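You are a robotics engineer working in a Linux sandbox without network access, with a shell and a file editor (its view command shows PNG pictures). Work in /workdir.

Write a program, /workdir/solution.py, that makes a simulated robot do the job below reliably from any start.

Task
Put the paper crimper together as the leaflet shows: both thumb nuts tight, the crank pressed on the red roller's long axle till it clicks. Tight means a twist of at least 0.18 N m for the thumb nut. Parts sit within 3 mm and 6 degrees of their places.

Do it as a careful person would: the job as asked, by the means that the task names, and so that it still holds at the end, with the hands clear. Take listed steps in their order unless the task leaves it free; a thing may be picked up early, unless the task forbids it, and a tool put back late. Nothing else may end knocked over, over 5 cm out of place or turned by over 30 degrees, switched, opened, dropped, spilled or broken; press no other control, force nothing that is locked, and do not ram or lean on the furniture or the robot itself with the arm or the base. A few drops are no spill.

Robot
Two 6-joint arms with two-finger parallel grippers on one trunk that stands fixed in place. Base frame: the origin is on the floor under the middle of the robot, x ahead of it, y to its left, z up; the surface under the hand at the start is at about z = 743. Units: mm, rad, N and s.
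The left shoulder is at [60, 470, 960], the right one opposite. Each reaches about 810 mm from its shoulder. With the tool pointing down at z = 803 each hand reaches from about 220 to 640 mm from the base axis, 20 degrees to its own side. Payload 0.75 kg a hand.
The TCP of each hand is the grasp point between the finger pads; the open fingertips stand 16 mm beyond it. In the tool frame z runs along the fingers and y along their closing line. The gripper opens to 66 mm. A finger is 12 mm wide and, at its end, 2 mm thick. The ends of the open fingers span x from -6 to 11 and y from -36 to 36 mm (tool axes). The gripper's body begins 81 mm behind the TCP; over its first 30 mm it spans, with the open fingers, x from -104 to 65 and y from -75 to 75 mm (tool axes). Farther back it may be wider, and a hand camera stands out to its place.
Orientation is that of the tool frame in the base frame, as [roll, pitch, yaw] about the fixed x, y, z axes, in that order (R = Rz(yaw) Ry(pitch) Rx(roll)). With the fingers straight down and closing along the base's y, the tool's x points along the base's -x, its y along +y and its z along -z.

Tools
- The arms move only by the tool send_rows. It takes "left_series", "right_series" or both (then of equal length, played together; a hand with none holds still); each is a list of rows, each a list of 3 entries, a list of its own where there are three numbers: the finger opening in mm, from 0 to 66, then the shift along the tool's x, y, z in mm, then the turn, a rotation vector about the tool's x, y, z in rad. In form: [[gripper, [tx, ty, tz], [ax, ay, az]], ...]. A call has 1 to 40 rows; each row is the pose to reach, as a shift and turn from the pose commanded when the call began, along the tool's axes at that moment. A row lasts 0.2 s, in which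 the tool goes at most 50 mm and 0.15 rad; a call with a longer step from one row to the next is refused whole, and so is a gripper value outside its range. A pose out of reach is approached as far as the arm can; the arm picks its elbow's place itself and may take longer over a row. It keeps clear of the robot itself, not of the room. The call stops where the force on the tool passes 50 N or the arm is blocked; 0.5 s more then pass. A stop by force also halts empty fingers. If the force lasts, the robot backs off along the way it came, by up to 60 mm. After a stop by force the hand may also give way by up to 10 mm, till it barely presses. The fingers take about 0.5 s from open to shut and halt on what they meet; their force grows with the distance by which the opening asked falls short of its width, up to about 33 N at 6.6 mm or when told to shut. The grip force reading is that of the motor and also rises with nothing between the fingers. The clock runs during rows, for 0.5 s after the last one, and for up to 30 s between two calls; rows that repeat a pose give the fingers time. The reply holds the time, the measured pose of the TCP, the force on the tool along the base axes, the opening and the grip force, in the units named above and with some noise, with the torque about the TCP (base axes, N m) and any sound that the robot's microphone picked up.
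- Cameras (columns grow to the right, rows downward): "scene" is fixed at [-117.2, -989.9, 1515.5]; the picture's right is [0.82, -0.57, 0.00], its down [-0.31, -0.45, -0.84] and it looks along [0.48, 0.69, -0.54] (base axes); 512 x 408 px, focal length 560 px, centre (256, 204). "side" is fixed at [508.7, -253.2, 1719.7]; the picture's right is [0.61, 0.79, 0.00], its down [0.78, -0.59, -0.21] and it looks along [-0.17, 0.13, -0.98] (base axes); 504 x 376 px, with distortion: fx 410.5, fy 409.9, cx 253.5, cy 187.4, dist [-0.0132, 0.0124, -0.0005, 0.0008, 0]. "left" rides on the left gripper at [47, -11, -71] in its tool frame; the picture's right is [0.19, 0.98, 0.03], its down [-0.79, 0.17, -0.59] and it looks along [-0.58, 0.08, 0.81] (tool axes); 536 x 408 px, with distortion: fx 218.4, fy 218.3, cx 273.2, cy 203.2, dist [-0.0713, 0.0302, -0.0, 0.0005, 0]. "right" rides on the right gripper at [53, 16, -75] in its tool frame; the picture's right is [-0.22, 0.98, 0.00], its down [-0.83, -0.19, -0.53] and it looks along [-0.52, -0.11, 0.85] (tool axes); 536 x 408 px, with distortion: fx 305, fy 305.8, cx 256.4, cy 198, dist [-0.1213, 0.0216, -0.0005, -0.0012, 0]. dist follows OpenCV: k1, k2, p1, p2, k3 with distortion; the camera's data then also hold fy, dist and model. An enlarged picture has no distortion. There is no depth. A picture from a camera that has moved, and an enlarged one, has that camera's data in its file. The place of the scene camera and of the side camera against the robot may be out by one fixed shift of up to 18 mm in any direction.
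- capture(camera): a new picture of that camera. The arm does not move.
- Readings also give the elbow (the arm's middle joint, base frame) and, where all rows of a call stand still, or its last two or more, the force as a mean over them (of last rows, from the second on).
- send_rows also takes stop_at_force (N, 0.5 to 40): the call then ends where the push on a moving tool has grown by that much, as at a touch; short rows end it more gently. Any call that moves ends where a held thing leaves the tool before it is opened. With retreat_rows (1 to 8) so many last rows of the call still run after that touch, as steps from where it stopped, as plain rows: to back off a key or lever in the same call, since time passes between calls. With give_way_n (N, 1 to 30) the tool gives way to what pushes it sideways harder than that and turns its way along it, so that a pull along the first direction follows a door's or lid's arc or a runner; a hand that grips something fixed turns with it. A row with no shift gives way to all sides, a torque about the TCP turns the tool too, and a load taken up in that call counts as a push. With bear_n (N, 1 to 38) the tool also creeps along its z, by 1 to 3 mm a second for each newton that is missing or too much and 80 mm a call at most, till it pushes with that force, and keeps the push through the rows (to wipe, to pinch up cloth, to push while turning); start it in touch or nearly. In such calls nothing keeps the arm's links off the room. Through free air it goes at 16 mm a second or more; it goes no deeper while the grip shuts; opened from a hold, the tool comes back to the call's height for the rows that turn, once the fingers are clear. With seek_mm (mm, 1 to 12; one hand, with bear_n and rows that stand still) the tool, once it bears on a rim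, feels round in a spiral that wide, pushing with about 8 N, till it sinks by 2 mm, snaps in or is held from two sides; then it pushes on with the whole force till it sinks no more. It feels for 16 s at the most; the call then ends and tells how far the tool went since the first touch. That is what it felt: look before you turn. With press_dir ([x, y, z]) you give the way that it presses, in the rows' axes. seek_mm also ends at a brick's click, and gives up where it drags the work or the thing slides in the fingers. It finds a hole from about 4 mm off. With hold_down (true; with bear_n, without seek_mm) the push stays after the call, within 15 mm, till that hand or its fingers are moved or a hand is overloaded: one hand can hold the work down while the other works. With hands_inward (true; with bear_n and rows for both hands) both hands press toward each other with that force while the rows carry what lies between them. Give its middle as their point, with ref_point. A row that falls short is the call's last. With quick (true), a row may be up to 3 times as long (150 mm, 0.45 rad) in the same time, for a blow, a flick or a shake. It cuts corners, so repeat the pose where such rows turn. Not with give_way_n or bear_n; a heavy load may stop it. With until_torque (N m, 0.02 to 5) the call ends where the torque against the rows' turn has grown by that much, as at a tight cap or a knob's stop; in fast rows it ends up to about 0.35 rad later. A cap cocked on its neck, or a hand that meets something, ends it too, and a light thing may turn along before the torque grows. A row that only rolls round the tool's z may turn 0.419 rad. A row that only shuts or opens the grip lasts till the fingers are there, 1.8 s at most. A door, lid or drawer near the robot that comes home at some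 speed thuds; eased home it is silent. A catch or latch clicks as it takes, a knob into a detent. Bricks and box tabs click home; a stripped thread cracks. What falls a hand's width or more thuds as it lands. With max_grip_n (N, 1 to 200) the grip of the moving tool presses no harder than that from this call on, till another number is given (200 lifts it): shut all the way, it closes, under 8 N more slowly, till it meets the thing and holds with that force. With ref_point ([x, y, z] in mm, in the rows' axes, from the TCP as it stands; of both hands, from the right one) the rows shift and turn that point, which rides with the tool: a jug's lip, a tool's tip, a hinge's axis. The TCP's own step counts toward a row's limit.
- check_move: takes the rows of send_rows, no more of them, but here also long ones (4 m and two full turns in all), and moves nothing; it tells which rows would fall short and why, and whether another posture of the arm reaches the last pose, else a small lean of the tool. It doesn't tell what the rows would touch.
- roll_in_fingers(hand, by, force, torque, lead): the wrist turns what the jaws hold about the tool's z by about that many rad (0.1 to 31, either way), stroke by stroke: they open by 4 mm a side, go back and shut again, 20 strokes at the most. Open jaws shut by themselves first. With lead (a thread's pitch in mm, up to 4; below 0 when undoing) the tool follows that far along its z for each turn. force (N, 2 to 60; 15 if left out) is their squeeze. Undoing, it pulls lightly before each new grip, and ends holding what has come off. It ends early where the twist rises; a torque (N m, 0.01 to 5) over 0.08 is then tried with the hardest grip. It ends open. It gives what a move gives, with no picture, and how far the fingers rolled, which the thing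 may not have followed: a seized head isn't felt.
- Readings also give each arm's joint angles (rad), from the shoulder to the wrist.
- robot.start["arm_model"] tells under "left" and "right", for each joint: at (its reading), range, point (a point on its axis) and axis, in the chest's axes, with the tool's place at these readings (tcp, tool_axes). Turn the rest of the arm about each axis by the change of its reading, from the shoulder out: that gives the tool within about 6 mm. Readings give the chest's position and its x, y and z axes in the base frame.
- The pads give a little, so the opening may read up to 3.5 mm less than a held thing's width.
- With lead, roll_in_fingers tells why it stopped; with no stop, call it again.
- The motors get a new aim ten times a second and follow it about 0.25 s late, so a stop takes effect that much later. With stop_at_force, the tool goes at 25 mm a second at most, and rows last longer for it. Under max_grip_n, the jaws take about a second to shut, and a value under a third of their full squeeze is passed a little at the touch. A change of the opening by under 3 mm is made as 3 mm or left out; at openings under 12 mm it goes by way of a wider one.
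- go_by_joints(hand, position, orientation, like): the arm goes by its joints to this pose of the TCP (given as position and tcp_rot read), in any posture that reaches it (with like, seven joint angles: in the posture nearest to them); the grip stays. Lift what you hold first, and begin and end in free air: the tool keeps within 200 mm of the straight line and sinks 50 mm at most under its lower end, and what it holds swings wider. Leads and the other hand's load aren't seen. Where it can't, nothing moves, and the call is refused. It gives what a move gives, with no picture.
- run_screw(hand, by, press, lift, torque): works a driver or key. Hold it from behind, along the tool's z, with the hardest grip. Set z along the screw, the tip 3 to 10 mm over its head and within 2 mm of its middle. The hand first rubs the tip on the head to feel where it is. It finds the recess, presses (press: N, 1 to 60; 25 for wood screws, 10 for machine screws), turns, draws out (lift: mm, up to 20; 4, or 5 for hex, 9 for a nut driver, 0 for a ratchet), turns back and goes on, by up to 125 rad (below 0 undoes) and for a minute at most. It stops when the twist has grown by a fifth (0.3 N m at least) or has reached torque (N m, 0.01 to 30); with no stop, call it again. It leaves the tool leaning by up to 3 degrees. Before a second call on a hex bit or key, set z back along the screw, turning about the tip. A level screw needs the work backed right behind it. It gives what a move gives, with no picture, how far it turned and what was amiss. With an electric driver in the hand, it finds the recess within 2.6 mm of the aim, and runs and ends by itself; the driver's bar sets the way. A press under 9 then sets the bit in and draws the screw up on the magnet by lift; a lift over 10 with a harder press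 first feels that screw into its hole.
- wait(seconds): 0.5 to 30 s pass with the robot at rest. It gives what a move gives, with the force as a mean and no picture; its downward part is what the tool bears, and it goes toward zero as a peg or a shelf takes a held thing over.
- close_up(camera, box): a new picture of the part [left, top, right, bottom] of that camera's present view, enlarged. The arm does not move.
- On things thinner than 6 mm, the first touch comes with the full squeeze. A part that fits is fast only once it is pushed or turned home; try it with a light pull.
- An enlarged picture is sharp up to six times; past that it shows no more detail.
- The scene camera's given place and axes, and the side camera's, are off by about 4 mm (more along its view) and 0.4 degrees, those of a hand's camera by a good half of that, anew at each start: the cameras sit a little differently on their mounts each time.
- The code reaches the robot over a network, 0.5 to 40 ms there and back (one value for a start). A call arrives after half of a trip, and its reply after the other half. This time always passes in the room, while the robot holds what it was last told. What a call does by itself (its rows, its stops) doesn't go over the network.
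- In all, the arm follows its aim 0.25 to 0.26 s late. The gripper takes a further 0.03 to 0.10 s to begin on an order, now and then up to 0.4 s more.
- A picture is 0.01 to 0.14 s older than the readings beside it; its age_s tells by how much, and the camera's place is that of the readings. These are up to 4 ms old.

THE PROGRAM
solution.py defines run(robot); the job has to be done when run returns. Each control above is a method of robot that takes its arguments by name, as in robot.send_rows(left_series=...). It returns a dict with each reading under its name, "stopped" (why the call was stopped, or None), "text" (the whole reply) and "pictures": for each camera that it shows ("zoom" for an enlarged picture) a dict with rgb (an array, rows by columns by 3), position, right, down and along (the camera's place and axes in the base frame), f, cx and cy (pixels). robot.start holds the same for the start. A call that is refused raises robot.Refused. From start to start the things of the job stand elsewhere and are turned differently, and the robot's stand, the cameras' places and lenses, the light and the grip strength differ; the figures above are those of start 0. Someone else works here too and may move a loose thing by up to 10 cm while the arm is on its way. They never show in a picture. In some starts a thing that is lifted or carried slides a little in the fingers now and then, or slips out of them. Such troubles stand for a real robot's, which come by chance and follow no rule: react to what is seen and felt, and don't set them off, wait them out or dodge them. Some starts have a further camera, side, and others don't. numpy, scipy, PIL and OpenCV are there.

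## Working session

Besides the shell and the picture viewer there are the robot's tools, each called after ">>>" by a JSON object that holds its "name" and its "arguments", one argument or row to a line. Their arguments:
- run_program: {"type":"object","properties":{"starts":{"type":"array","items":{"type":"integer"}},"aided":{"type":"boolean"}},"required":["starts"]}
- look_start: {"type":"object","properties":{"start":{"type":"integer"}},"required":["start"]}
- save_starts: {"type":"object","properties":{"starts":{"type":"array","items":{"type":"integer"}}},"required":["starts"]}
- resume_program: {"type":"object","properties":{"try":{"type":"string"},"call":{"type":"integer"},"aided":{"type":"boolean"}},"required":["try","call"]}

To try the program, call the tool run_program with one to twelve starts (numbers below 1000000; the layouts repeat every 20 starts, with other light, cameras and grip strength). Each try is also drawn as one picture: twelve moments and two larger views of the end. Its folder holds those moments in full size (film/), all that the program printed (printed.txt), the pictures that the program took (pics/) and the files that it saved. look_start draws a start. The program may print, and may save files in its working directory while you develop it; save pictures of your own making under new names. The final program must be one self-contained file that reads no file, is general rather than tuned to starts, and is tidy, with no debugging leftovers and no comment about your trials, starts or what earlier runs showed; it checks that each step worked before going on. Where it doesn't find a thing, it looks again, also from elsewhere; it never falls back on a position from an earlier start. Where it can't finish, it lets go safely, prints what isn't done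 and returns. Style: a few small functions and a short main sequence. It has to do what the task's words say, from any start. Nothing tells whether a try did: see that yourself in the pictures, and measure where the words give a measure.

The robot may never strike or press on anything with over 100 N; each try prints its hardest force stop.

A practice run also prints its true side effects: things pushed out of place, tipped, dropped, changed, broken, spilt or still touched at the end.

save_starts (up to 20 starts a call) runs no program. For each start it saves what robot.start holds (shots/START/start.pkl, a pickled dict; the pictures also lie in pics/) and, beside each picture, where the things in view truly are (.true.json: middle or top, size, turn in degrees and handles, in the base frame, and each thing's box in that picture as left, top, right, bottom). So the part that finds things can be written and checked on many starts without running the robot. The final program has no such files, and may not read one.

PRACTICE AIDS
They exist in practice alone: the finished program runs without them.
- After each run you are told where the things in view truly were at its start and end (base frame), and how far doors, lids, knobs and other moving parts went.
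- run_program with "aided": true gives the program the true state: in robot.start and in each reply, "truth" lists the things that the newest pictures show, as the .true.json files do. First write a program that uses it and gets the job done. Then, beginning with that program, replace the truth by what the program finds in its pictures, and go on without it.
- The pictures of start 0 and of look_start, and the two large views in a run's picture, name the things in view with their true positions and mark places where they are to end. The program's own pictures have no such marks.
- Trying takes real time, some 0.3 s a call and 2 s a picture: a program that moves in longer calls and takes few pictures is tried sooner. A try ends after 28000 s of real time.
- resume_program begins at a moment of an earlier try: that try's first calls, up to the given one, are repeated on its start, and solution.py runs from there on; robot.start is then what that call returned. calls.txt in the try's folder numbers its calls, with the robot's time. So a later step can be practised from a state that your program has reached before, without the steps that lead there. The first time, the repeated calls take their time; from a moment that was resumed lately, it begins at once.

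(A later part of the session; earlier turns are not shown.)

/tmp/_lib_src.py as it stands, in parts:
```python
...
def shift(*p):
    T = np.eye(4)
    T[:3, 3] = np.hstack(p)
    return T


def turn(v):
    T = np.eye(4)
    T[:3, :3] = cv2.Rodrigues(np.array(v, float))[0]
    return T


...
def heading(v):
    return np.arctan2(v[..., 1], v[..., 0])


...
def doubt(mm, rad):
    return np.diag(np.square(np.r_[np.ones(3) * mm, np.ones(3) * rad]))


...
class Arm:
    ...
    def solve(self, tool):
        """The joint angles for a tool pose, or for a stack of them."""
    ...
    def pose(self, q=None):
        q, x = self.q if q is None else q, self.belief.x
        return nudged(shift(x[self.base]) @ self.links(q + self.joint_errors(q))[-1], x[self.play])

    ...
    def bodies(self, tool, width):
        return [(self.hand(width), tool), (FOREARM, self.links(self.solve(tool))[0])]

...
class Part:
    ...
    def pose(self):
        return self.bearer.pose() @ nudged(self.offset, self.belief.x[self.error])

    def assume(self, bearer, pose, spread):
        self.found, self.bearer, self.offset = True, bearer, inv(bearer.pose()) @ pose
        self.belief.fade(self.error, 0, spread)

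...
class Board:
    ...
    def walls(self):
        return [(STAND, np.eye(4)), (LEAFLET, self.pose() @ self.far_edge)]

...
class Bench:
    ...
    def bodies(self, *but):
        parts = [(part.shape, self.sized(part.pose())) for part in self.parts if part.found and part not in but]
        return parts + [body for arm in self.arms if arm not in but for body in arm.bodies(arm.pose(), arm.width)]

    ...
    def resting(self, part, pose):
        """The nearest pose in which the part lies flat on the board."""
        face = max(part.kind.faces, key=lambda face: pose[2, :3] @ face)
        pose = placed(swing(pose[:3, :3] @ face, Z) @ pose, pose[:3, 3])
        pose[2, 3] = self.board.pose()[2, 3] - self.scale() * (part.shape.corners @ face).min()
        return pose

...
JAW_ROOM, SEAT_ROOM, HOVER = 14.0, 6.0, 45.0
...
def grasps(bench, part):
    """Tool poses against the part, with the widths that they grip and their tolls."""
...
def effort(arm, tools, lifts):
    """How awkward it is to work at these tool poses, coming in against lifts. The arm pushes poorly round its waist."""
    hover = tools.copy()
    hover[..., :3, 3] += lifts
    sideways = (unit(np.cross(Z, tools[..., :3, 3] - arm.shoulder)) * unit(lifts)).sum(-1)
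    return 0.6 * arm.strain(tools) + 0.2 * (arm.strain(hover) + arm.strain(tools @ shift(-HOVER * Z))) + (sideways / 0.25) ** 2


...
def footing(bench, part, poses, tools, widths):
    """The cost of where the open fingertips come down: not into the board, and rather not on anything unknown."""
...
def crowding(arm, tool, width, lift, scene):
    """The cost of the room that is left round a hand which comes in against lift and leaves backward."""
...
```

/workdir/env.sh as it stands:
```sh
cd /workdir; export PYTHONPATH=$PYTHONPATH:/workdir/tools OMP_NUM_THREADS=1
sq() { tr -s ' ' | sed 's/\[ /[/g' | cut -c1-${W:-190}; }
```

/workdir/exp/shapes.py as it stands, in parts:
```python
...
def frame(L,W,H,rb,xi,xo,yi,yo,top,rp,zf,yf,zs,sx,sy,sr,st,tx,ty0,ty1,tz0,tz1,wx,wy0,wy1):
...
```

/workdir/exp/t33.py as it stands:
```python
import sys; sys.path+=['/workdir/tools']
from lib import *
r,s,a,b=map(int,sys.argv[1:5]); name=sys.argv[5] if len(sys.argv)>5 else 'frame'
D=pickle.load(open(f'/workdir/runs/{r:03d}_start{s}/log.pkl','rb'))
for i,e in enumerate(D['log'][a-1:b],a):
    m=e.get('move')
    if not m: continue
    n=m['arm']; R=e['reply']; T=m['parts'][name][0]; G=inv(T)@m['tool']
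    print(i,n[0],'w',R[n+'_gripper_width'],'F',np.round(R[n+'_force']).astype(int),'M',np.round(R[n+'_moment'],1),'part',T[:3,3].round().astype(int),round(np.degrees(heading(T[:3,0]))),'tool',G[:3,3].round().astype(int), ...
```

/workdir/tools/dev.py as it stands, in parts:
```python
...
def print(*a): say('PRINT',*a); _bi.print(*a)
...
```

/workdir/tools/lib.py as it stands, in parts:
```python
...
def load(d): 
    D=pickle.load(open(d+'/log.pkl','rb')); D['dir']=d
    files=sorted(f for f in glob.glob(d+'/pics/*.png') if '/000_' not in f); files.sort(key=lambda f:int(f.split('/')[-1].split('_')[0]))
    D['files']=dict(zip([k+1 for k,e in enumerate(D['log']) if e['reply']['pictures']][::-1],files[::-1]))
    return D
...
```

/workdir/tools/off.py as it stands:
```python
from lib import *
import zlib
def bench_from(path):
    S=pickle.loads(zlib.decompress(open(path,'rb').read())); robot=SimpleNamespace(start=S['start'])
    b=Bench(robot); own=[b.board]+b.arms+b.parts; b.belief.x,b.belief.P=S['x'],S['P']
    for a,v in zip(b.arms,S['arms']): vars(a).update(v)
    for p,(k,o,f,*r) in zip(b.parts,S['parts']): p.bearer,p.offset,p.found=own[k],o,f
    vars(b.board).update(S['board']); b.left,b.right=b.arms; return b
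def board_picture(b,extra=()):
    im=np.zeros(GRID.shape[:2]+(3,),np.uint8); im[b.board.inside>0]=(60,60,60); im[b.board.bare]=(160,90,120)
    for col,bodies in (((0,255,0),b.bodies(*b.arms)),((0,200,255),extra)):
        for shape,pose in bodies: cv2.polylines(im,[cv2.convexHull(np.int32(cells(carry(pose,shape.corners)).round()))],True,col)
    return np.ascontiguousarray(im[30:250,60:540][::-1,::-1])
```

```bash
. /workdir/env.sh; cd /workdir; cat > exp/t36.py <<'E'
import sys; sys.path+=['/workdir/tools']
from off import *
import json,glob
for s in range(20):
    f=sorted(glob.glob(f'/workdir/shots/{s}/pics/*scene*.true.json'))
    D=json.load(open(f[0]))
    far=[(round(min(np.hypot(t['centre'][0]-60,t['centre'][1]-y) for y in (470,-470))),t['name'][:8],t['centre'][:2]) for t in D['things'] if any(k in t['name'] for k in ('frame','roller','block','nut','crank','bridge'))]
    print(s,sorted(far)[::-1][:3])
for snap in ('redroller','firstblock'):
    b=bench_from(f'/workdir/runs/029_start198/snap_at_{snap}.pkl')
    print(snap,'frame',b.frame.pose()[:3,3].round(),np.degrees(heading(b.frame.pose()[:3,0])).round(), 'far edge',b.board.far_edge[:3,3])
    for p in b.blocks:
        tools,widths,tolls=grasps(b,p)
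        print(p.name,p.pose().round(2))
        scene=b.bodies(p,*b.arms)+b.board.walls()
        foot=footing(b,p,p.pose()[None],tools,widths)[0]
        for arm in b.arms:
            e=effort(arm,p.pose()@tools,HOVER*Z)
            for k in np.argsort(e)[:12]:
                if np.isfinite(e[k]):
                    T=p.pose()@tools[k]
                    print(' ',arm.name,k,round(e[k],1),'toll',tolls[k],'foot',round(foot[k],1),'crowd',crowding(arm,T,widths[k]+JAW_ROOM,HOVER*Z,scene),T[:3,2].round(2),arm.solve(T).round(2))
E
python exp/t36.py
```

```text
0 [(636, 'hand cra', [559.0, 76.0]), (597, 'thumb nu', [517.0, -86.0]), (567, 'yellow f', [473.0, 81.0])]
1 [(695, 'thumb nu', [632.0, -76.0]), (690, 'bearing ', [578.0, 14.0]), (640, 'top brid', [600.0, -127.0])]
2 [(654, 'bearing ', [541.0, -27.0]), (557, 'hand cra', [537.0, 182.0]), (489, 'yellow f', [467.0, 199.0])]
3 [(626, 'top brid', [593.0, -142.0]), (550, 'bearing ', [516.0, -163.0]), (492, 'crimper ', [362.0, 81.0])]
4 [(686, 'bearing ', [561.0, -1.0]), (591, 'crimper ', [424.0, 5.0]), (554, 'bearing ', [461.0, -88.0])]
5 [(673, 'hand cra', [626.0, 106.0]), (597, 'yellow f', [541.0, 116.0]), (536, 'crimper ', [449.0, -101.0])]
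6 [(599, 'hand cra', [518.0, 84.0]), (523, 'yellow f', [442.0, 113.0]), (515, 'crimper ', [433.0, -115.0])]
7 [(642, 'thumb nu', [590.0, -108.0]), (641, 'crimper ', [525.0, 29.0]), (587, 'top brid', [595.0, -228.0])]
8 [(612, 'bearing ', [506.0, -51.0]), (596, 'bearing ', [589.0, -196.0]), (563, 'top brid', [533.0, -165.0])]
9 [(574, 'crimper ', [453.0, -51.0]), (533, 'top brid', [528.0, -214.0]), (510, 'bearing ', [477.0, -177.0])]
10 [(675, 'thumb nu', [571.0, -29.0]), (650, 'hand cra', [628.0, 154.0]), (597, 'crimper ', [532.0, -105.0])]
11 [(666, 'crimper ', [541.0, -9.0]), (632, 'bearing ', [645.0, -230.0]), (601, 'bearing ', [440.0, -4.0])]
12 [(632, 'thumb nu', [544.0, 64.0]), (603, 'thumb nu', [516.0, -76.0]), (536, 'top brid', [533.0, -217.0])]
13 [(656, 'thumb nu', [560.0, -46.0]), (605, 'crimper ', [468.0, -23.0]), (588, 'top brid', [570.0, -178.0])]
14 [(600, 'crimper ', [455.0, 18.0]), (585, 'top brid', [549.0, -149.0]), (508, 'bearing ', [512.0, -239.0])]
15 [(615, 'crimper ', [507.0, -47.0]), (547, 'bearing ', [381.0, 27.0]), (523, 'hand cra', [477.0, 155.0])]
16 [(596, 'hand cra', [448.0, -18.0]), (547, 'yellow f', [370.0, 19.0]), (494, 'red flut', [287.0, 31.0])]
17 [(693, 'thumb nu', [578.0, 10.0]), (602, 'bearing ', [497.0, -56.0]), (596, 'thumb nu', [605.0, -228.0])]
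18 [(714, 'bearing ', [610.0, 15.0]), (680, 'bearing ', [565.0, -14.0]), (632, 'hand cra', [623.0, 183.0])]
19 [(618, 'thumb nu', [568.0, -118.0]), (610, 'bearing ', [463.0, -12.0]), (559, 'thumb nu', [537.0, -178.0])]
redroller frame [470. -31. 754.] -88.0 far edge [644.45 -67.52   0.  ]
first block [[ -0.47   0.88  -0.   570.72]
 [ -0.88  -0.47   0.    -5.22]
 [  0.     0.     1.   766.3 ]
 [  0.     0.     0.     1.  ]]
  left 45 2.2 toll 0.0 foot 0.0 crowd inf [ 0.57 -0.3  -0.77] [-0.81  1.27  0.68  0.4   0.55 -0.6 ]
  left 44 2.7 toll 0.0 foot 0.0 crowd inf [ 0.57 -0.3  -0.77] [-0.81  1.26  0.72  0.42  0.53  2.52]
  left 388 3.1 toll 6.0 foot 2.0 crowd inf [ 0.19 -0.61 -0.77] [-0.64  1.37  0.5  -0.59  0.77  0.96]
  left 389 3.1 toll 6.0 foot 2.0 crowd inf [ 0.19 -0.61 -0.77] [-0.63  1.36  0.54 -0.6   0.75 -2.16]
  left 386 3.3 toll 6.0 foot 2.0 crowd inf [ 0.22 -0.73 -0.64] [-0.61  1.31  0.71 -0.99  0.6   1.36]
  left 387 3.3 toll 6.0 foot 2.0 crowd inf [ 0.22 -0.73 -0.64] [-0.6   1.31  0.73 -1.01  0.6  -1.75]
  left 47 4.3 toll 0.0 foot 0.0 crowd inf [ 0.68 -0.36 -0.64] [-0.82  1.22  0.88  0.94  0.32 -1.14]
  right 189 2.0 toll 4.0 foot 0.0 crowd inf [ 0.3   0.57 -0.77] [ 0.65  1.24  0.76  0.54  0.55 -0.8 ]
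  right 261 2.3 toll 4.0 foot 0.0 crowd inf [ 0.3   0.57 -0.77] [ 0.66  1.29  0.66  0.49  0.59 -0.74]
  right 333 2.3 toll 6.0 foot 0.0 crowd inf [ 0.61  0.19 -0.77] [ 0.84  1.3   0.65 -0.58  0.65  0.91]
  right 188 2.4 toll 4.0 foot 0.0 crowd inf [ 0.3   0.57 -0.77] [0.65 1.24 0.79 0.56 0.53 2.31]
  right 187 2.4 toll 4.0 foot 0.0 crowd inf [ 0.23  0.44 -0.87] [ 0.68  1.35  0.47  0.27  0.85 -0.53]
  right 332 2.5 toll 6.0 foot 0.0 crowd inf [ 0.61  0.19 -0.77] [ 0.84  1.29  0.68 -0.6   0.63 -2.21]
  right 260 2.6 toll 4.0 foot 0.0 crowd inf [ 0.3   0.57 -0.77] [0.66 1.28 0.69 0.51 0.57 2.37]
  right 186 2.7 toll 4.0 foot 0.0 crowd 3.8447095454673854 [ 0.23  0.44 -0.87] [0.67 1.33 0.52 0.27 0.82 2.59]
  right 335 3.1 toll 6.0 foot 0.0 crowd inf [ 0.73  0.22 -0.64] [ 0.86  1.25  0.84 -1.05  0.49  1.38]
  right 334 3.2 toll 6.0 foot 0.0 crowd inf [ 0.73  0.22 -0.64] [ 0.87  1.25  0.86 -1.08  0.49 -1.73]
  right 263 3.4 toll 4.0 foot 0.0 crowd inf [ 0.36  0.68 -0.64] [ 0.64  1.25  0.85  1.01  0.39 -1.26]
  right 191 3.4 toll 4.0 foot 0.0 crowd inf [ 0.36  0.68 -0.64] [ 0.63  1.21  0.94  1.11  0.38 -1.38]
second block [[ -0.2   -0.98  -0.   614.46]
 [  0.98  -0.2   -0.    24.17]
 [  0.    -0.     1.   766.31]
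 [  0.     0.     0.     1.  ]]
  left 405 2.6 toll 6.0 foot 0.0 crowd inf [ 0.54 -0.35 -0.77] [-0.7   1.33  0.59  0.15  0.54 -0.22]
  right 315 4.8 toll 6.0 foot 2.0 crowd inf [ 0.42  0.64 -0.64] [0.66 1.44 0.46 0.59 0.47 2.39]
firstblock frame [ 404. -210.  754.] 120.0 far edge [661.45 -71.48   0.  ]
first block [[ -0.47   0.88  -0.   568.55]
 [ -0.88  -0.47   0.    -7.01]
 [  0.     0.     1.   765.81]
 [  0.     0.     0.     1.  ]]
  left 45 2.2 toll 0.0 foot 0.0 crowd 0.0 [ 0.57 -0.3  -0.77] [-0.81  1.27  0.69  0.4   0.54 -0.6 ]
  left 44 2.7 toll 0.0 foot 0.0 crowd 0.0 [ 0.57 -0.3  -0.77] [-0.82  1.26  0.72  0.42  0.52  2.52]
  left 388 3.1 toll 6.0 foot 2.0 crowd 0.06269558028744725 [ 0.19 -0.62 -0.77] [-0.64  1.37  0.5  -0.59  0.76  0.96]
  left 389 3.1 toll 6.0 foot 2.0 crowd 0.05855491060021404 [ 0.19 -0.62 -0.77] [-0.64  1.36  0.54 -0.6   0.75 -2.15]
  left 386 3.3 toll 6.0 foot 2.0 crowd 0.0988261506282542 [ 0.22 -0.73 -0.64] [-0.61  1.31  0.71 -0.99  0.6   1.36]
  left 387 3.3 toll 6.0 foot 2.0 crowd 0.0988261506282542 [ 0.22 -0.73 -0.64] [-0.61  1.31  0.73 -1.01  0.6  -1.75]
  left 47 4.3 toll 0.0 foot 0.0 crowd 0.0 [ 0.68 -0.36 -0.64] [-0.83  1.22  0.89  0.95  0.32 -1.15]
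  right 189 2.0 toll 4.0 foot 0.0 crowd 0.0 [ 0.3   0.57 -0.77] [ 0.66  1.23  0.79  0.54  0.53 -0.81]
  right 261 2.2 toll 4.0 foot 0.0 crowd 0.0 [ 0.3   0.57 -0.77] [ 0.66  1.28  0.69  0.5   0.57 -0.75]
  right 187 2.2 toll 4.0 foot 0.0 crowd 0.0 [ 0.24  0.44 -0.87] [ 0.68  1.33  0.51  0.27  0.83 -0.54]
  right 333 2.2 toll 6.0 foot 0.0 crowd 0.0 [ 0.62  0.19 -0.77] [ 0.84  1.29  0.68 -0.59  0.64  0.93]
  right 188 2.3 toll 4.0 foot 0.0 crowd 0.0 [ 0.3   0.57 -0.77] [0.65 1.22 0.82 0.57 0.52 2.3 ]
  right 332 2.5 toll 6.0 foot 0.0 crowd 0.0 [ 0.62  0.19 -0.77] [ 0.84  1.28  0.71 -0.61  0.63 -2.19]
  right 186 2.5 toll 4.0 foot 0.0 crowd 0.0 [ 0.24  0.44 -0.87] [0.67 1.31 0.56 0.28 0.8  2.59]
  right 260 2.5 toll 4.0 foot 0.0 crowd 0.0 [ 0.3   0.57 -0.77] [0.66 1.27 0.72 0.51 0.56 2.37]
  right 335 3.1 toll 6.0 foot 0.0 crowd 0.0 [ 0.73  0.22 -0.64] [ 0.86  1.25  0.86 -1.07  0.49  1.4 ]
  right 334 3.2 toll 6.0 foot 0.0 crowd 0.0 [ 0.73  0.22 -0.64] [ 0.87  1.24  0.87 -1.1   0.49 -1.7 ]
  right 263 3.4 toll 4.0 foot 0.0 crowd 0.0 [ 0.36  0.67 -0.64] [ 0.64  1.24  0.88  1.03  0.38 -1.29]
  right 262 3.5 toll 4.0 foot 0.0 crowd inf [ 0.36  0.67 -0.64] [0.64 1.23 0.9  1.07 0.38 1.81]
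second block [[ -0.2   -0.98  -0.   612.35]
 [  0.98  -0.2   -0.    22.18]
 [  0.    -0.     1.   765.82]
 [  0.     0.     0.     1.  ]]
  left 405 2.6 toll 6.0 foot 0.0 crowd 0.7298567880196707 [ 0.54 -0.36 -0.77] [-0.7   1.33  0.59  0.15  0.53 -0.22]
  right 314 4.4 toll 6.0 foot 0.0 crowd 1.0979756171374926 [ 0.42  0.64 -0.64] [ 0.66  1.43  0.46  0.58  0.47 -0.74]
  right 315 4.6 toll 6.0 foot 0.0 crowd inf [ 0.42  0.64 -0.64] [0.66 1.42 0.5  0.61 0.44 2.37]
```

```bash
. /workdir/env.sh; cd /workdir; W=150 tools/lg 29 198 | grep "SLID\|SNAP\|Trouble\|PLAN\|MOVE" | head -60; python exp/t33.py 29 198 160 180; cat exp/dev*.py 2>/dev/null | head -120; ls exp tools
```

```text
[89] SNAP at_redroller 89
[89] SLIDE [470. -31.] -88 to [400. -212.] 120 19
[106] SLID [457. -34.] -119
[111] SLIDE [458. -33.] -111 to [400. 62.] -15 9
[132] SLID [430. 45.] -45
[139] SLIDE [432. 41.] -53 to [400. -212.] 120 20
[153] SLID [438. 36.] -70
[160] SLIDE [436. 37.] -65 to [400. -212.] 120 24
[180] SLID [509. -17.] -75
[189] SLIDE [508. -13.] -72 to [400. -212.] 120 16
[208] SLID [492. -45.] -44
[213] SLIDE [492. -45.] -47 to [400. -212.] 120 13
[228] SLID [482. -69.] -15
[233] SLIDE [483. -69.] -21 to [400. -212.] 120 11
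[258] SLID [401. -214.] 120
[274] PLAN red roller left [458.3 199.5 768.8] up [-0. 0. 1.] w 29.9 lean [-11.6 2.4] [-10.3 -5.9] place [425. 25.]
[298] PLAN red roller right [423.7 24. 768.8] up [0. -0. 1.] w 29.9 lean [-5.2 -14.3] [9.9 22.8] seat [403. -211.]
[347] SNAP at_yellowroller 347
[354] PLAN yellow roller left [545.4 182.4 768.9] up [-0. -0. 1.] w 29.9 lean [-9. -4.1] [-4.9 8.6] place [425. 25.]
[375] PLAN yellow roller right [424.5 23.3 769.] up [0. -0. 1.] w 29.9 lean [-5.1 -14.4] [-9.9 0.] seat [403. -210.]
[421] SNAP at_firstblock 421
[461] PRINT Trouble: no hand can take the part to its seat
[496] PRINT Trouble: no hand can take the part to its seat
[531] PRINT Trouble: no hand can take the part to its seat
[566] PRINT Trouble: no hand can take the part to its seat
[601] PRINT Trouble: no hand can take the part to its seat
[636] PRINT Trouble: no hand can take the part to its seat
161 l w 58.9 F [ 6 -7 -2] M [ 0.2  0.  -0.1] part [436  37 754] -65 tool [-22 -34 125] [ 0.3  0.  -0.9]
163 l w 45.0 F [-4  6  2] M [ 0.2  0.1 -0.1] part [436  37 754] -65 tool [-12 -35 100] [ 0.3  0.  -0.9]
165 l w 45.0 F [-6  5  2] M [ 0.2  0.1 -0.1] part [436  37 755] -65 tool [ -6 -34  86] [ 0.3  0.  -0.9]
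166 l w 45.0 F [-4  6  1] M [ 0.2  0.1 -0. ] part [436  37 755] -65 tool [ -4 -34  77] [ 0.3 -0.  -0.9]
167 l w 45.0 F [-4  5  2] M [ 0.2  0.1 -0.1] part [436  37 755] -65 tool [ -1 -34  71] [ 0.3 -0.  -0.9]
168 l w 30.8 F [-4  4  2] M [ 0.1 -0.1  0.1] part [436  37 755] -65 tool [  0 -34  72] [ 0.3 -0.  -0.9]
169 l w 31.3 F [-9 12  3] M [-0.3 -0.1 -0.4] part [446  23 753] -48 tool [  0 -34  72] [ 0.3  0.  -0.9]
170 l w 31.0 F [-13  11   3] M [ 0.1 -0.4  0. ] part [451  18 752] -46 tool [  0 -34  72] [ 0.3  0.  -0.9]
171 l w 31.0 F [-12   9   2] M [-0.   0.   0.4] part [465   8 751] -57 tool [  0 -34  72] [ 0.3  0.  -0.9]
172 l w 30.8 F [-13  10   0] M [-0.1  0.1  0.4] part [489   6 750] -73 tool [  0 -34  72] [ 0.3  0.  -0.9]
173 l w 30.1 F [-14  13  -1] M [-0.2  0.   0.4] part [506  -4 751] -74 tool [  0 -34  72] [ 0.3  0.  -0.9]
174 l w 29.4 F [-13  15  -2] M [-0.2 -0.1  0.4] part [513 -12 751] -74 tool [  0 -34  72] [ 0.3  0.  -0.9]
175 l w 29.2 F [-10  14  -5] M [-0.1 -0.2  0.2] part [511 -14 751] -74 tool [  0 -34  72] [ 0.3  0.  -0.9]
176 l w 29.1 F [ 8 -9  4] M [ 0.4 -0.   0. ] part [509 -17 751] -75 tool [  0 -34  72] [ 0.3  0.  -0.9]
177 l w 44.1 F [0 0 0] M [-0.   0.1  0. ] part [509 -17 755] -75 tool [  0 -33  67] [ 0.3  0.  -0.9]
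178 l w 44.1 F [ 8 -9 -3] M [ 0.   0.  -0.1] part [509 -17 755] -75 tool [ -3 -36  64] [ 0.3 -0.  -0.9]
179 l w 44.1 F [ 11 -12  -2] M [-0.1 -0.2  0.1] part [509 -17 755] -75 tool [ -5 -35  77] [ 0.3 -0.  -0.9]
180 l w 44.1 F [ 10 -12  -1] M [-0.1 -0.   0. ] part [509 -17 755] -75 tool [-20 -35 122] [ 0.3  0.  -0.9]
exp:
base.py
calib.py
common.py
data.py
e1.py
e10.py
e2.py
e3.py
e4.py
e5.py
e6.py
e7.py
e8.py
e9.py
few.py
res.py
shapes.py
skills.py
t1.py
t10.py
t11.py
t12.py
t13.py
t14.py
t15.py
t16.py
t17.py
t18.py
t19.py
t2.py
t20.py
t21.py
t22.py
t23.py
t24.py
t25.py
t26.py
t3.py
t30.py
t31.py
t32.py
t33.py
t34.py
t35.py
t36.py
t4.py
t5.py
t6.py
t7.py
t8.py
t9.py
two.py
vis.py

tools:
build.py
dev.py
ed.py
ev
lg
lib.py
mv.py
off.py
shapecal.py
sheet.py
show.py
```

```bash
. /workdir/env.sh; cd /workdir; cat tools/dev.py; cat tools/ev; W=150 tools/lg 29 198 421 470 | head -50
```

```text
# ---- development logging
import pickle as _pk, time as _tm, traceback as _tb, builtins as _bi
np.set_printoptions(precision=1, suppress=True, linewidth=200, legacy='1.25')
_LOG=[]; _FITS=[]; _TXT=open('log.txt','w'); _G={}; DEG=np.array([1,1,1,57.3,57.3,57.3])
def say(*a):
    _bi.print(f'[{len(_LOG)}]',*a,file=_TXT,flush=True)
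def print(*a): say('PRINT',*a); _bi.print(*a)
class _Logged:
    def __init__(s,robot): s.r=robot; s.start=robot.start; s.Refused=robot.Refused
    def __getattr__(s,n):
        def f(**k):
            try: r=getattr(s.r,n)(**k)
            except s.Refused as x: say('TEXT refused',n,str(x)[:200]); raise
            e={a:b for a,b in r.items() if a!='pictures'}
            e['pictures']={c:{a:b for a,b in p.items() if a!='rgb'} for c,p in r.get('pictures',{}).items()}
            _LOG.append(dict(call=n,args=k,reply=e,cpu=_tm.process_time()))
            for p in r.get('pictures',{}).values(): p['call']=len(_LOG)
            if r.get('truth'): _G['truth']=r['truth']
            _G['last']=r
            extra=[l for l in r['text'].split('\n') if not l.startswith(('time_s','left_','right_','chest','left joints','right joints','truth','stops so far'))]
            if n not in('close_up','capture') and extra: say('TEXT','|'.join(extra).replace('; the commanded pose is now the measured one','*')[:300])
            return r
        return f
def _around(owner,name):
    def deco(g):
        f=owner[name] if isinstance(owner,dict) else getattr(owner,name)
        h=lambda *a,**k: g(f,*a,**k)
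        owner.__setitem__(name,h) if isinstance(owner,dict) else setattr(owner,name,h)
    return deco if (name in owner if isinstance(owner,dict) else hasattr(owner,name)) else (lambda g:None)
@_around(View,'__init__')
def _(f,s,p): f(s,p); s.call=p.get('call')
@_around(globals(),'fit')
def _(f0,view,shape,start,expected,spread,hidden,width):
    f=f0(view,shape,start,expected,spread,hidden,width)
    b=_G.get('bench'); name=next((p.name for p in b.parts if p.shape is shape),'other') if b else '?'
    f.rec=dict(call=view.call,name=name,start=start,expected=expected,spread=spread,pose=f.pose,met=f.met,shown=f.shown,width=width,bodies=getattr(hidden,'bodies',[]),used=False,cam=getattr(hidden,'cam',None))
    _FITS.append(f.rec); _G['fit']=f
    return f
@_around(Bench,'cover')
def _(f,s,arm,*but):
    h=f(s,arm,*but); h.cam=cam=s.sized(arm.camera())
    h.bodies=[(p.name,inv(s.sized(p.pose()))@cam) for p in s.parts if p.found and p not in but]+[(round(a.width),inv(a.pose())@cam) for a in s.arms if a not in but]
    return h
@_around(Bench,'__init__')
def _(f,s,robot): _G['bench']=s; f(s,robot); s.left,s.right=s.arms
@_around(Bench,'take_in')
def _(f,s,relative,found,expected,spread,trust=1):
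    found.rec['used']=True; off=gap(relative(),found.pose); tight=s.belief.spread(relative); I=trust*found.information
    chi=off@np.linalg.solve(np.eye(6)+I@tight,I@off); found.rec['chi']=chi
    f(s,relative,found,expected,spread,trust)
    say(f" saw {found.rec['name'].replace('first ','')} met {found.met:.2f} shown {found.shown:.2f} chi {chi:.0f} off",off*DEG)
@_around(Bench,'track')
def _(f,s,arm,part,*a,**k):
    n=len(_FITS); ok=f(s,arm,part,*a,**k)
    if not ok: say(f" MISSED {ok} {part.name} by {arm.name}",[f"{r['met']:.2f}/{r['shown']:.2f}" for r in _FITS[n:]])
    return ok
@_around(Bench,'examine')
def _(f,s,arm,part,point,*a):
    r=f(s,arm,part,point,*a); _G.setdefault('exams',[]).append(dict(name=part.name,point=point,rec=getattr(r,'rec',None)))
    say(' examine',part.name,point.round(),f"{r.met:.2f} {getattr(r,'shown',0):.2f}"); return r
@_around(Arm,'send')
def _(f,s,aims,**k):
    a0,q0=s.aim.copy(),s.q.copy()
    try: return f(s,aims,**k)
    finally:
        b=_G['bench']; _LOG[-1]['move']=dict(arm=s.name,a0=a0,q0=q0,aims=np.array(aims),q=s.q.copy(),tool=s.pose(),lead=s.lead,parts={p.name:(p.pose(),getattr(p.bearer,'name','board')) for p in b.parts if p.found})
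def truth(word,near=None):
    c=[t for t in _G.get('truth',[]) if word in t['name']]
    return min(c,key=lambda t:0 if near is None else norm(np.array(t['centre'])-near)) if c else None
def snap(tag,**k):
    b=_G['bench']; own=[b.board]+b.arms+b.parts
    S=dict(call=len(_LOG)+_G.get('call0',0),start=_G['start0'],x=b.belief.x.copy(),P=b.belief.P.copy(),k=k,sounds=list(b.sounds),
        arms=[{n:getattr(a,n) for n in('q','aim','lead','haven','opening','width','gazes')} for a in b.arms],
        parts=[(own.index(p.bearer),p.offset,p.found) for p in b.parts],
        board={n:(v.astype(np.float32) if v.size>99 and v.dtype==float else v) for n,v in vars(b.board).items() if isinstance(v,np.ndarray)})
    import zlib; open(f'snap_{tag}.pkl','wb').write(zlib.compress(_pk.dumps(S))); say('SNAP',tag,S['call'])
def restore(robot,data=None):
    import base64,zlib
    S=_pk.loads(zlib.decompress(data or base64.b64decode(_SNAP))); robot.start=_G['start0']=S['start']; _G['call0']=S['call']
    b=Bench(robot); own=[b.board]+b.arms+b.parts; b.belief.x,b.belief.P=S['x'],S['P']; b.sounds+=S['sounds']
    for a,v in zip(b.arms,S['arms']): vars(a).update(v)
    for p,(k,o,f) in zip(b.parts,S['parts']): p.bearer,p.offset,p.found=own[k],o,f
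    vars(b.board).update(S['board']); return b,S['k']
def _wrap(main):
    def run(robot):
        _G['truth']=robot.start.get('truth',[]); _G['start0']={**robot.start,'pictures':{c:{**p,'rgb':np.zeros(p['rgb'].shape[:2]+(1,),np.uint8)} for c,p in robot.start.get('pictures',{}).items()}}
        try: main(_Logged(robot))
        except Exception: say(_tb.format_exc()); _bi.print('EXC',_tb.format_exc()[-90:])
        finally:
            say('cpu',_tm.process_time())
            st={a:b for a,b in robot.start.items() if a!='pictures'}; st['pictures']={c:{a:b for a,b in p.items() if a!='rgb'} for c,p in robot.start['pictures'].items()}
            _pk.dump(dict(start=st,log=_LOG,fits=_FITS,extra=_G.get('extra'),exams=_G.get('exams')),open('log.pkl','wb'))
    return run
def _miss(arm,T):
    A=arm.pose(); return np.r_[A[:3,3]-T[:3,3],turn_vector(A@inv(T))]*DEG
@_around(globals(),'persist')
def _(f,b,step,*a,**k):
    tag='at'+''.join('_'+(p[0] if isinstance(p,list) else p).name.replace(' ','') for p in a)
    if a and (step.__name__!='arrange' or len(a[0]) in(1,8)): snap(tag)
    return f(b,step,*a,**{**k,**({'tries':_G['tries']} if 'tries' in _G else {})})
@_around(globals(),'plan')
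def _(f,b,p):
    m=f(b,p); say('PLAN',p.name,m.arm.name,p.pose()[:3,3],'up',p.pose()[2,:3],'w',round(m.width,1),'rough'*int(m.rough),'lean',-57*(p.pose()@m.grasp)[:2,2],-57*((m.place if m.seat is None else m.seat)@m.grasp)[:2,2],'seat' if m.seat is not None else 'place',m.place[:2,3].round()); return m
@_around(globals(),'slide_frame')
def _(f,b,path):
    d=lambda T:(T[:2,3].round(),round(np.degrees(heading(T[:3,0]))))
    say('SLIDE',*d(b.frame.pose()),'to',*d(path[-1]),len(path)); f(b,path); say('SLID',*d(b.frame.pose()))
@_around(Arm,'glide')
def _(f,s,T,*a,**k):
    f(s,T,*a,**k); say('  glide',_miss(s,T),np.round(_G['last'][s.name+'_force']))
@_around(Arm,'grip')
def _(f,s,o): f(s,o); o or say('  grip',s.width)
@_around(Arm,'roll')
def _(f,s,a,*r,**k):
    o=f(s,a,*r,**k); a<0 or say('  roll',round(s.q[5],2),round(s.twist,2)); return o
@_around(globals(),'sits')
def _(f,b,p,*r):
    A=Part.assume; L=[]
    def spy(s,*a): L.append(inv(b.frame.pose())@p.pose()); A(s,*a)
    Part.assume=spy
    try: ok=f(b,p,*r)
    finally: Part.assume=A
    say('SITS',p.name,ok,'let go at',gap(p.offset,L[0])*DEG,'seen',gap(p.offset,L[-1] if ok else inv(b.frame.pose())@p.pose())*DEG); return ok
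@_around(Bench,'rate')
def _(f,s,arm,p,*a):
    r=f(s,arm,p,*a); say(' rate',p.name,(100*np.array(r)).astype(int)); return r
@_around(Arm,'press')
def _(f,s,F):
    A=s.pose(); f(s,F)
    if norm(F)>15: say('  press',_miss(s,A),np.round(_G['last'][s.name+'_force']))
@_around(Arm,'anchor')
def _(f,s,q):
    A=s.pose(); f(s,q)
    if q is not s.home: say('  anchor',_miss(s,A),'REFUSED'*bool(norm(s.aim-q-s.lead)>1e-9),np.round(_G['last'].get(s.name+'_force',0)))
#!/bin/bash
# main events of a run
W=${W:-175} /workdir/tools/lg "$@" | grep -E "PLAN|SLID|SITS.*False|PRINT|MISSED False|Error|TEXT" | grep -v "torque grew" | sed 's/up \[-\?0. -\?0. 1.\] //; s/-0\. /0 /g; s/\. / /g; s/\.\]/]/g; s/ w [0-9.]* / /; s/the \(left\|right\) tool went since the first touch//; s/stopped in row//'
[421] saw frame met 0.71 shown 0.71 chi 5 off [-0.8 0.4 0.7 0.1 0.1 0.4]
[421] SITS yellow roller True let go at [-0.6 0.4 0. 0.2 0.8 0.2] seen [-0.2 1.3 0.8 -0. 0.2 -0.1]
[421] SNAP at_firstblock 421
[423] MISSED False first block by right ['0.11/1.00', '0.15/1.00', '0.17/1.00']
[424] examine first block [569. -7. 766.] 0.00 0.00
[426] MISSED False first block by right ['0.13/1.00', '0.13/1.00', '0.18/1.00']
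[427] examine first block [569. -7. 766.] 0.46 1.00
[429] MISSED False first block by right ['0.03/1.00', '0.12/1.00', '0.07/1.00']
[430] examine first block [569. -7. 766.] 0.23 1.00
[432] MISSED False first block by right ['0.11/1.00', '0.10/1.00', '0.09/1.00']
[433] examine first block [569. -7. 766.] 0.21 1.00
[436] examine first block [632. 8. 760.] 0.71 0.91
[436] saw block met 0.71 shown 0.91 chi 2 off [0. 0. -5.1 -0.6 0.3 0.]
[440] saw block met 0.84 shown 0.87 chi 3 off [-0.1 -0.8 -1.2 -0.5 -0.2 0.1]
[441] examine first block [629. 5. 766.] 0.79 0.91
[441] saw block met 0.79 shown 0.91 chi 1 off [0. -0. -1. -0.5 0.7 -0.]
[443] saw block met 0.77 shown 0.88 chi 3 off [-0.2 -0.3 -1.3 -0.5 -0.1 0.1]
[461] PRINT Trouble: no hand can take the part to its seat
[462] anchor [0. -0.2 -0. -0. -0. -0.] [-1. 0. -1.]
[464] anchor [-0. -0.1 -0.2 -0.1 -0.1 0.1] [-2. -2. -3.]
[466] glide [0.7 -1.4 0.2 -0.2 0. -0.2] [5. 10. 2.]
[470] saw frame met 0.64 shown 0.86 chi 2 off [-0.3 -0.1 0.2 0.2 0.1 -0.]
```

View /workdir/runs/029_start198/film.png

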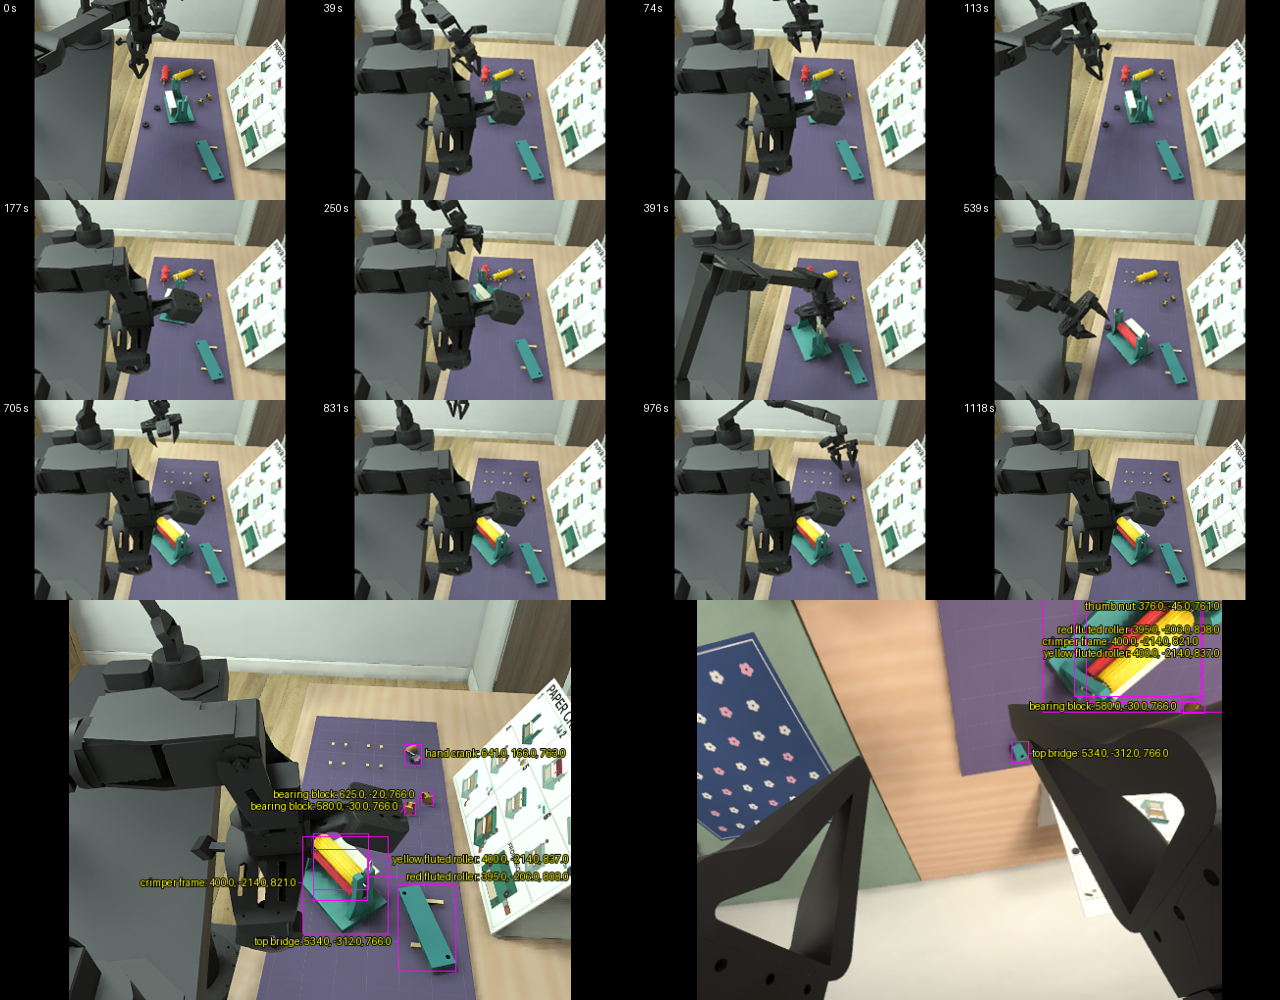

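```bash
. /workdir/env.sh; cd /workdir; cat > exp/t37.py <<'E'
import sys; sys.path+=['/workdir/tools']
from off import *
import lib,time
b=bench_from('/workdir/runs/029_start198/snap_at_firstblock.pkl')
b.board.bare[:]=b.board.inside>0
print(b.robot.start['arm_model']['left']['range'])
for p in (b.blocks[1],b.nuts[0],b.crank):
    tools,widths,tolls=grasps(b,p)
    for x,y in ((580,30),(600,30),(615,30),(630,30),(645,30),(645,0)):
        n=0; best=[]
        for yaw in np.linspace(0,2*np.pi,11)[:-1]+0.1:
            p.assume(b.board,b.resting(p,shift(x,y,0)@turn(yaw*Z)),doubt(1,.01))
            scene=b.board.walls(); foot=footing(b,p,p.pose()[None],tools,widths)[0]; m=np.inf
            for arm in b.arms:
                e=effort(arm,p.pose()@tools,HOVER*Z)+foot
                for k in np.argsort(e)[:12]:
                    if np.isfinite(e[k]): m=min(m,e[k]+crowding(arm,p.pose()@tools[k],widths[k]+JAW_ROOM,HOVER*Z,scene))
            best.append(m)
        print(p.name,round(np.hypot(x-60,y-470)),np.round(best,0))
E
python exp/t37.py; sed -n 1,166p src/b_shapes.py | sed -n 60,166p
```

```text
[[-3.05433, 3.05433], [-1.81514, 1.22173], [0.0, 0.0], [0.03491, 3.10669], [-3.05433, 3.05433], [-1.8326, 2.19911], [-3.05433, 3.05433]]
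second block 681 [2. 2. 2. 2. 2. 2. 2. 2. 2. 2.]
second block 697 [2. 2. 2. 2. 2. 2. 2. 2. 2. 2.]
second block 708 [2. 3. 3. 3. 2. 2. 3. 3. 3. 2.]
second block 720 [3. 3. 4. 4. 3. 3. 3. 4. 4. 3.]
second block 732 [inf  4.  4.  4. inf inf  4.  4.  4. inf]
second block 750 [inf inf inf inf inf inf inf inf inf inf]
first nut 681 [2. 2. 2. 2. 2. 2. 2. 2. 2. 2.]
first nut 697 [2. 2. 2. 2. 2. 2. 2. 2. 2. 2.]
first nut 708 [3. 3. 3. 3. 3. 3. 3. 3. 3. 3.]
first nut 720 [4. 3. 3. 3. 3. 4. 3. 3. 3. 3.]
first nut 732 [ 4.  6. inf inf inf  4.  6. inf inf inf]
first nut 750 [inf inf inf inf inf inf inf inf inf inf]
crank 681 [3. 3. 4. 1. 1. 3. 4. 8. 2. 2.]
crank 697 [ 4. inf inf  1.  2.  4.  3. inf  2.  2.]
crank 708 [ 9. inf inf  2.  3.  4.  4. inf  3.  2.]
crank 720 [inf inf inf  2.  2. inf inf inf  4.  3.]
crank 732 [inf inf inf  3.  3. inf inf inf 10. inf]
crank 750 [inf inf inf  4. inf  4. inf inf inf inf]
        points = np.vstack([self.corners, self.edges[0]])
        return points[np.unique(points // (1.6 * self.spacing), axis=0, return_index=True)[1]]

    def nearest(self, points):
        """How near the points come, up to FAR."""
        near = ((points > self.corners.min(0) - FAR) & (points < self.corners.max(0) + FAR)).all(1)
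        return self.distances(points[near]).min(initial=FAR) if near.any() else FAR

    def outline(self, eye):
        """The edge points that show from eye, with their directions, outward normals and paints."""
        points, along, one, other, solid = self.edges
        sight = unit(eye - points)
        a, b = (sight * one).sum(1), (sight * other).sum(1)
        crease = (np.minimum(a, b) > 0.15) & ((one * other).sum(1) < 0.5)
        keep = np.flatnonzero(((a * b < 0) | crease) & (np.abs((sight * along).sum(1)) < 0.97))
        entries = self.entries(eye, points[keep])
        entries[np.arange(len(keep)), solid[keep]] = np.inf
        keep = keep[entries.min(1) > 1]
        out = unit(np.cross(along[keep], sight[keep]))
        out *= np.sign((out * (one + other)[keep]).sum(1))[:, None]
        return points[keep], along[keep], out, self.paints[solid[keep]]

    def paint_seen(self, eye, points):
        entries = self.entries(eye, points)
        return np.where(np.isfinite(entries.min(1)), self.paints[entries.argmin(1)], -1)


def clearance(one, others):
    """The room, up to FAR, between a body (a shape with its pose) and other bodies."""
    (shape, pose), room = one, FAR
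    for other, there in others:
        T = inv(pose) @ there
        if norm(T[:3, 3]) < shape.radius + other.radius + FAR:
            room = min(room, shape.nearest(carry(T, other.dots)), other.nearest(carry(inv(T), shape.dots)))
    return room


def behind(bodies, eye, points):
    """Which of the points some body hides from the eye."""
    found = np.zeros(len(points), bool)
    for shape, pose in bodies:
        start, ends = carry(inv(pose), eye), carry(inv(pose), points)
        near = norm(np.cross(unit(ends - start), start), axis=1) < shape.radius + 2
        if near.any():
            found[near] |= (abs(shape.entries(start, ends[near], 1.0) - 0.52) < 0.48).any(1)
    return found


# The kit at its nominal size. In the frame x runs along the rollers to the crank's side, the shelf is at -y.
UPRIGHT_X, STUD_Y, POST_TOP, STUD_TOP, RED_Z, YELLOW_Z = 66.0, 11.9, 112.6, 134.5, 54.0, 84.0
BRIDGE_TOP, THREAD = 120.8, 5.8
FINGERTIP = (16.0, (-2.0, 8.0), (0.0, 1.7))


def frame_shape():
    solids = [box(TEAL, (-79.8, 79.8), (-49.6, 49.6), (0, 11)), box(WHITE, (-52.2, 52.2), (-50.1, -18.8), (64.5, 66)),
              box(WHITE, (-45, 45), (-40, -36.5), (8, 65))]
    for side in (-1, 1):
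        xs = (60.2 * side, 71.9 * side)
        stud = ((POST_TOP - 1, 2.9), (STUD_TOP - 0.8, 2.9), (STUD_TOP, 2.2))
        solids += [box(TEAL, xs, (-7, 7), (8, 49.8)), lathe(STEEL, 2, stud, (UPRIGHT_X * side, STUD_Y * side), 12)]
        for y in (-1, 1):
            flare = [(x, y * width, z) for x in xs for width, z in ((18.3, 49.5), (30.2, 10), (15, 10))]
            solids += [box(TEAL, xs, (4.5 * y, 18.3 * y), (8, POST_TOP)), (TEAL, np.array(flare))]
    return Shape(solids, 3.5)


def roller_shape(paint, axle_end):
    return Shape([lathe(paint, 0, ((-54.3, 13.8), (-53.3, 15.4), (53.3, 15.4), (54.3, 13.8))),
                  lathe(STEEL, 0, ((-57.3, 7.8), (57.3, 7.8)), sides=12), lathe(STEEL, 0, ((-74.6, 3.8), (axle_end, 3.8)), sides=12)], 1.8)


def block_shape():
    flanges = [box(BRASS, (6.7 * side, 9.25 * side), (-8.85, 8.85), (-6.15, 12.15)) for side in (-1, 1)]
    return Shape(flanges + [box(BRASS, (-6.9, 6.9), (-3.85, 3.85), (-12.2, 12.15))], 1.2)


def bridge_shape():
    holes = [lathe(HOLE, 2, ((-4.1, 3.7), (4.1, 3.7)), (UPRIGHT_X * side, STUD_Y * side), 16) for side in (-1, 1)]
    return Shape([box(TEAL, (-78, 78), (-20, 20), (-4, 4))] + holes)


def nut_shape():
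    return Shape([lathe(BLACK, 2, ((-2.5, 12.2), (-1.8, 12.9), (6.3, 12.9), (7, 12.2)), sides=40),
                  lathe(BLACK, 2, ((-7, 8), (-1, 8))), lathe(HOLE, 2, ((-7.1, 3.4), (7.1, 3.4)))], 1.5, 0.5)


def crank_shape():
    """The origin is the hub's middle; its bore opens to -x and the knob stands off along y."""
    knob = ((13, 5), (15.6, 9), (37.5, 9), (40, 6.5))
    return Shape([lathe(STEEL, 0, ((-10, 9), (10.3, 9))), box(STEEL, (7.4, 10.3), (3, 34), (-5, 5)),
                  lathe(ORANGE, 0, ((7.4, 5), (14, 5)), (34, 0), 12), lathe(ORANGE, 0, knob, (34, 0))], 1.5)


def finger_solids(width, profile):
    """Both fingers; profile lists places along the tool's z with their spans in x and, from the opening, in y."""
    return [(BLACK, np.array([(x, side * (width / 2 + y), z) for z, xs, ys in profile for x in xs for y in ys]))
            for side in (-1, 1)]


@lru_cache
def hand_shape(width, camera):
    fingers = finger_solids(width, (FINGERTIP, (-50, (-26, 22), (5, 31)), (-78, (-26, 22), (5, 31))))
    body = [box(BLACK, (-28, 28), (-75, 75), (-102, -77)), box(BLACK, (-104, -20), (-25, 25), (-150, -98)),
            box(BLACK, (-35, 35), (-35, 35), (-235, -100))]
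    housing = carry(nudged(np.eye(4), camera), box(BLACK, (-12, 12), (-12, 12), (-24, -1))[1])
    return Shape(fingers + body + [(BLACK, housing)], 4)
```

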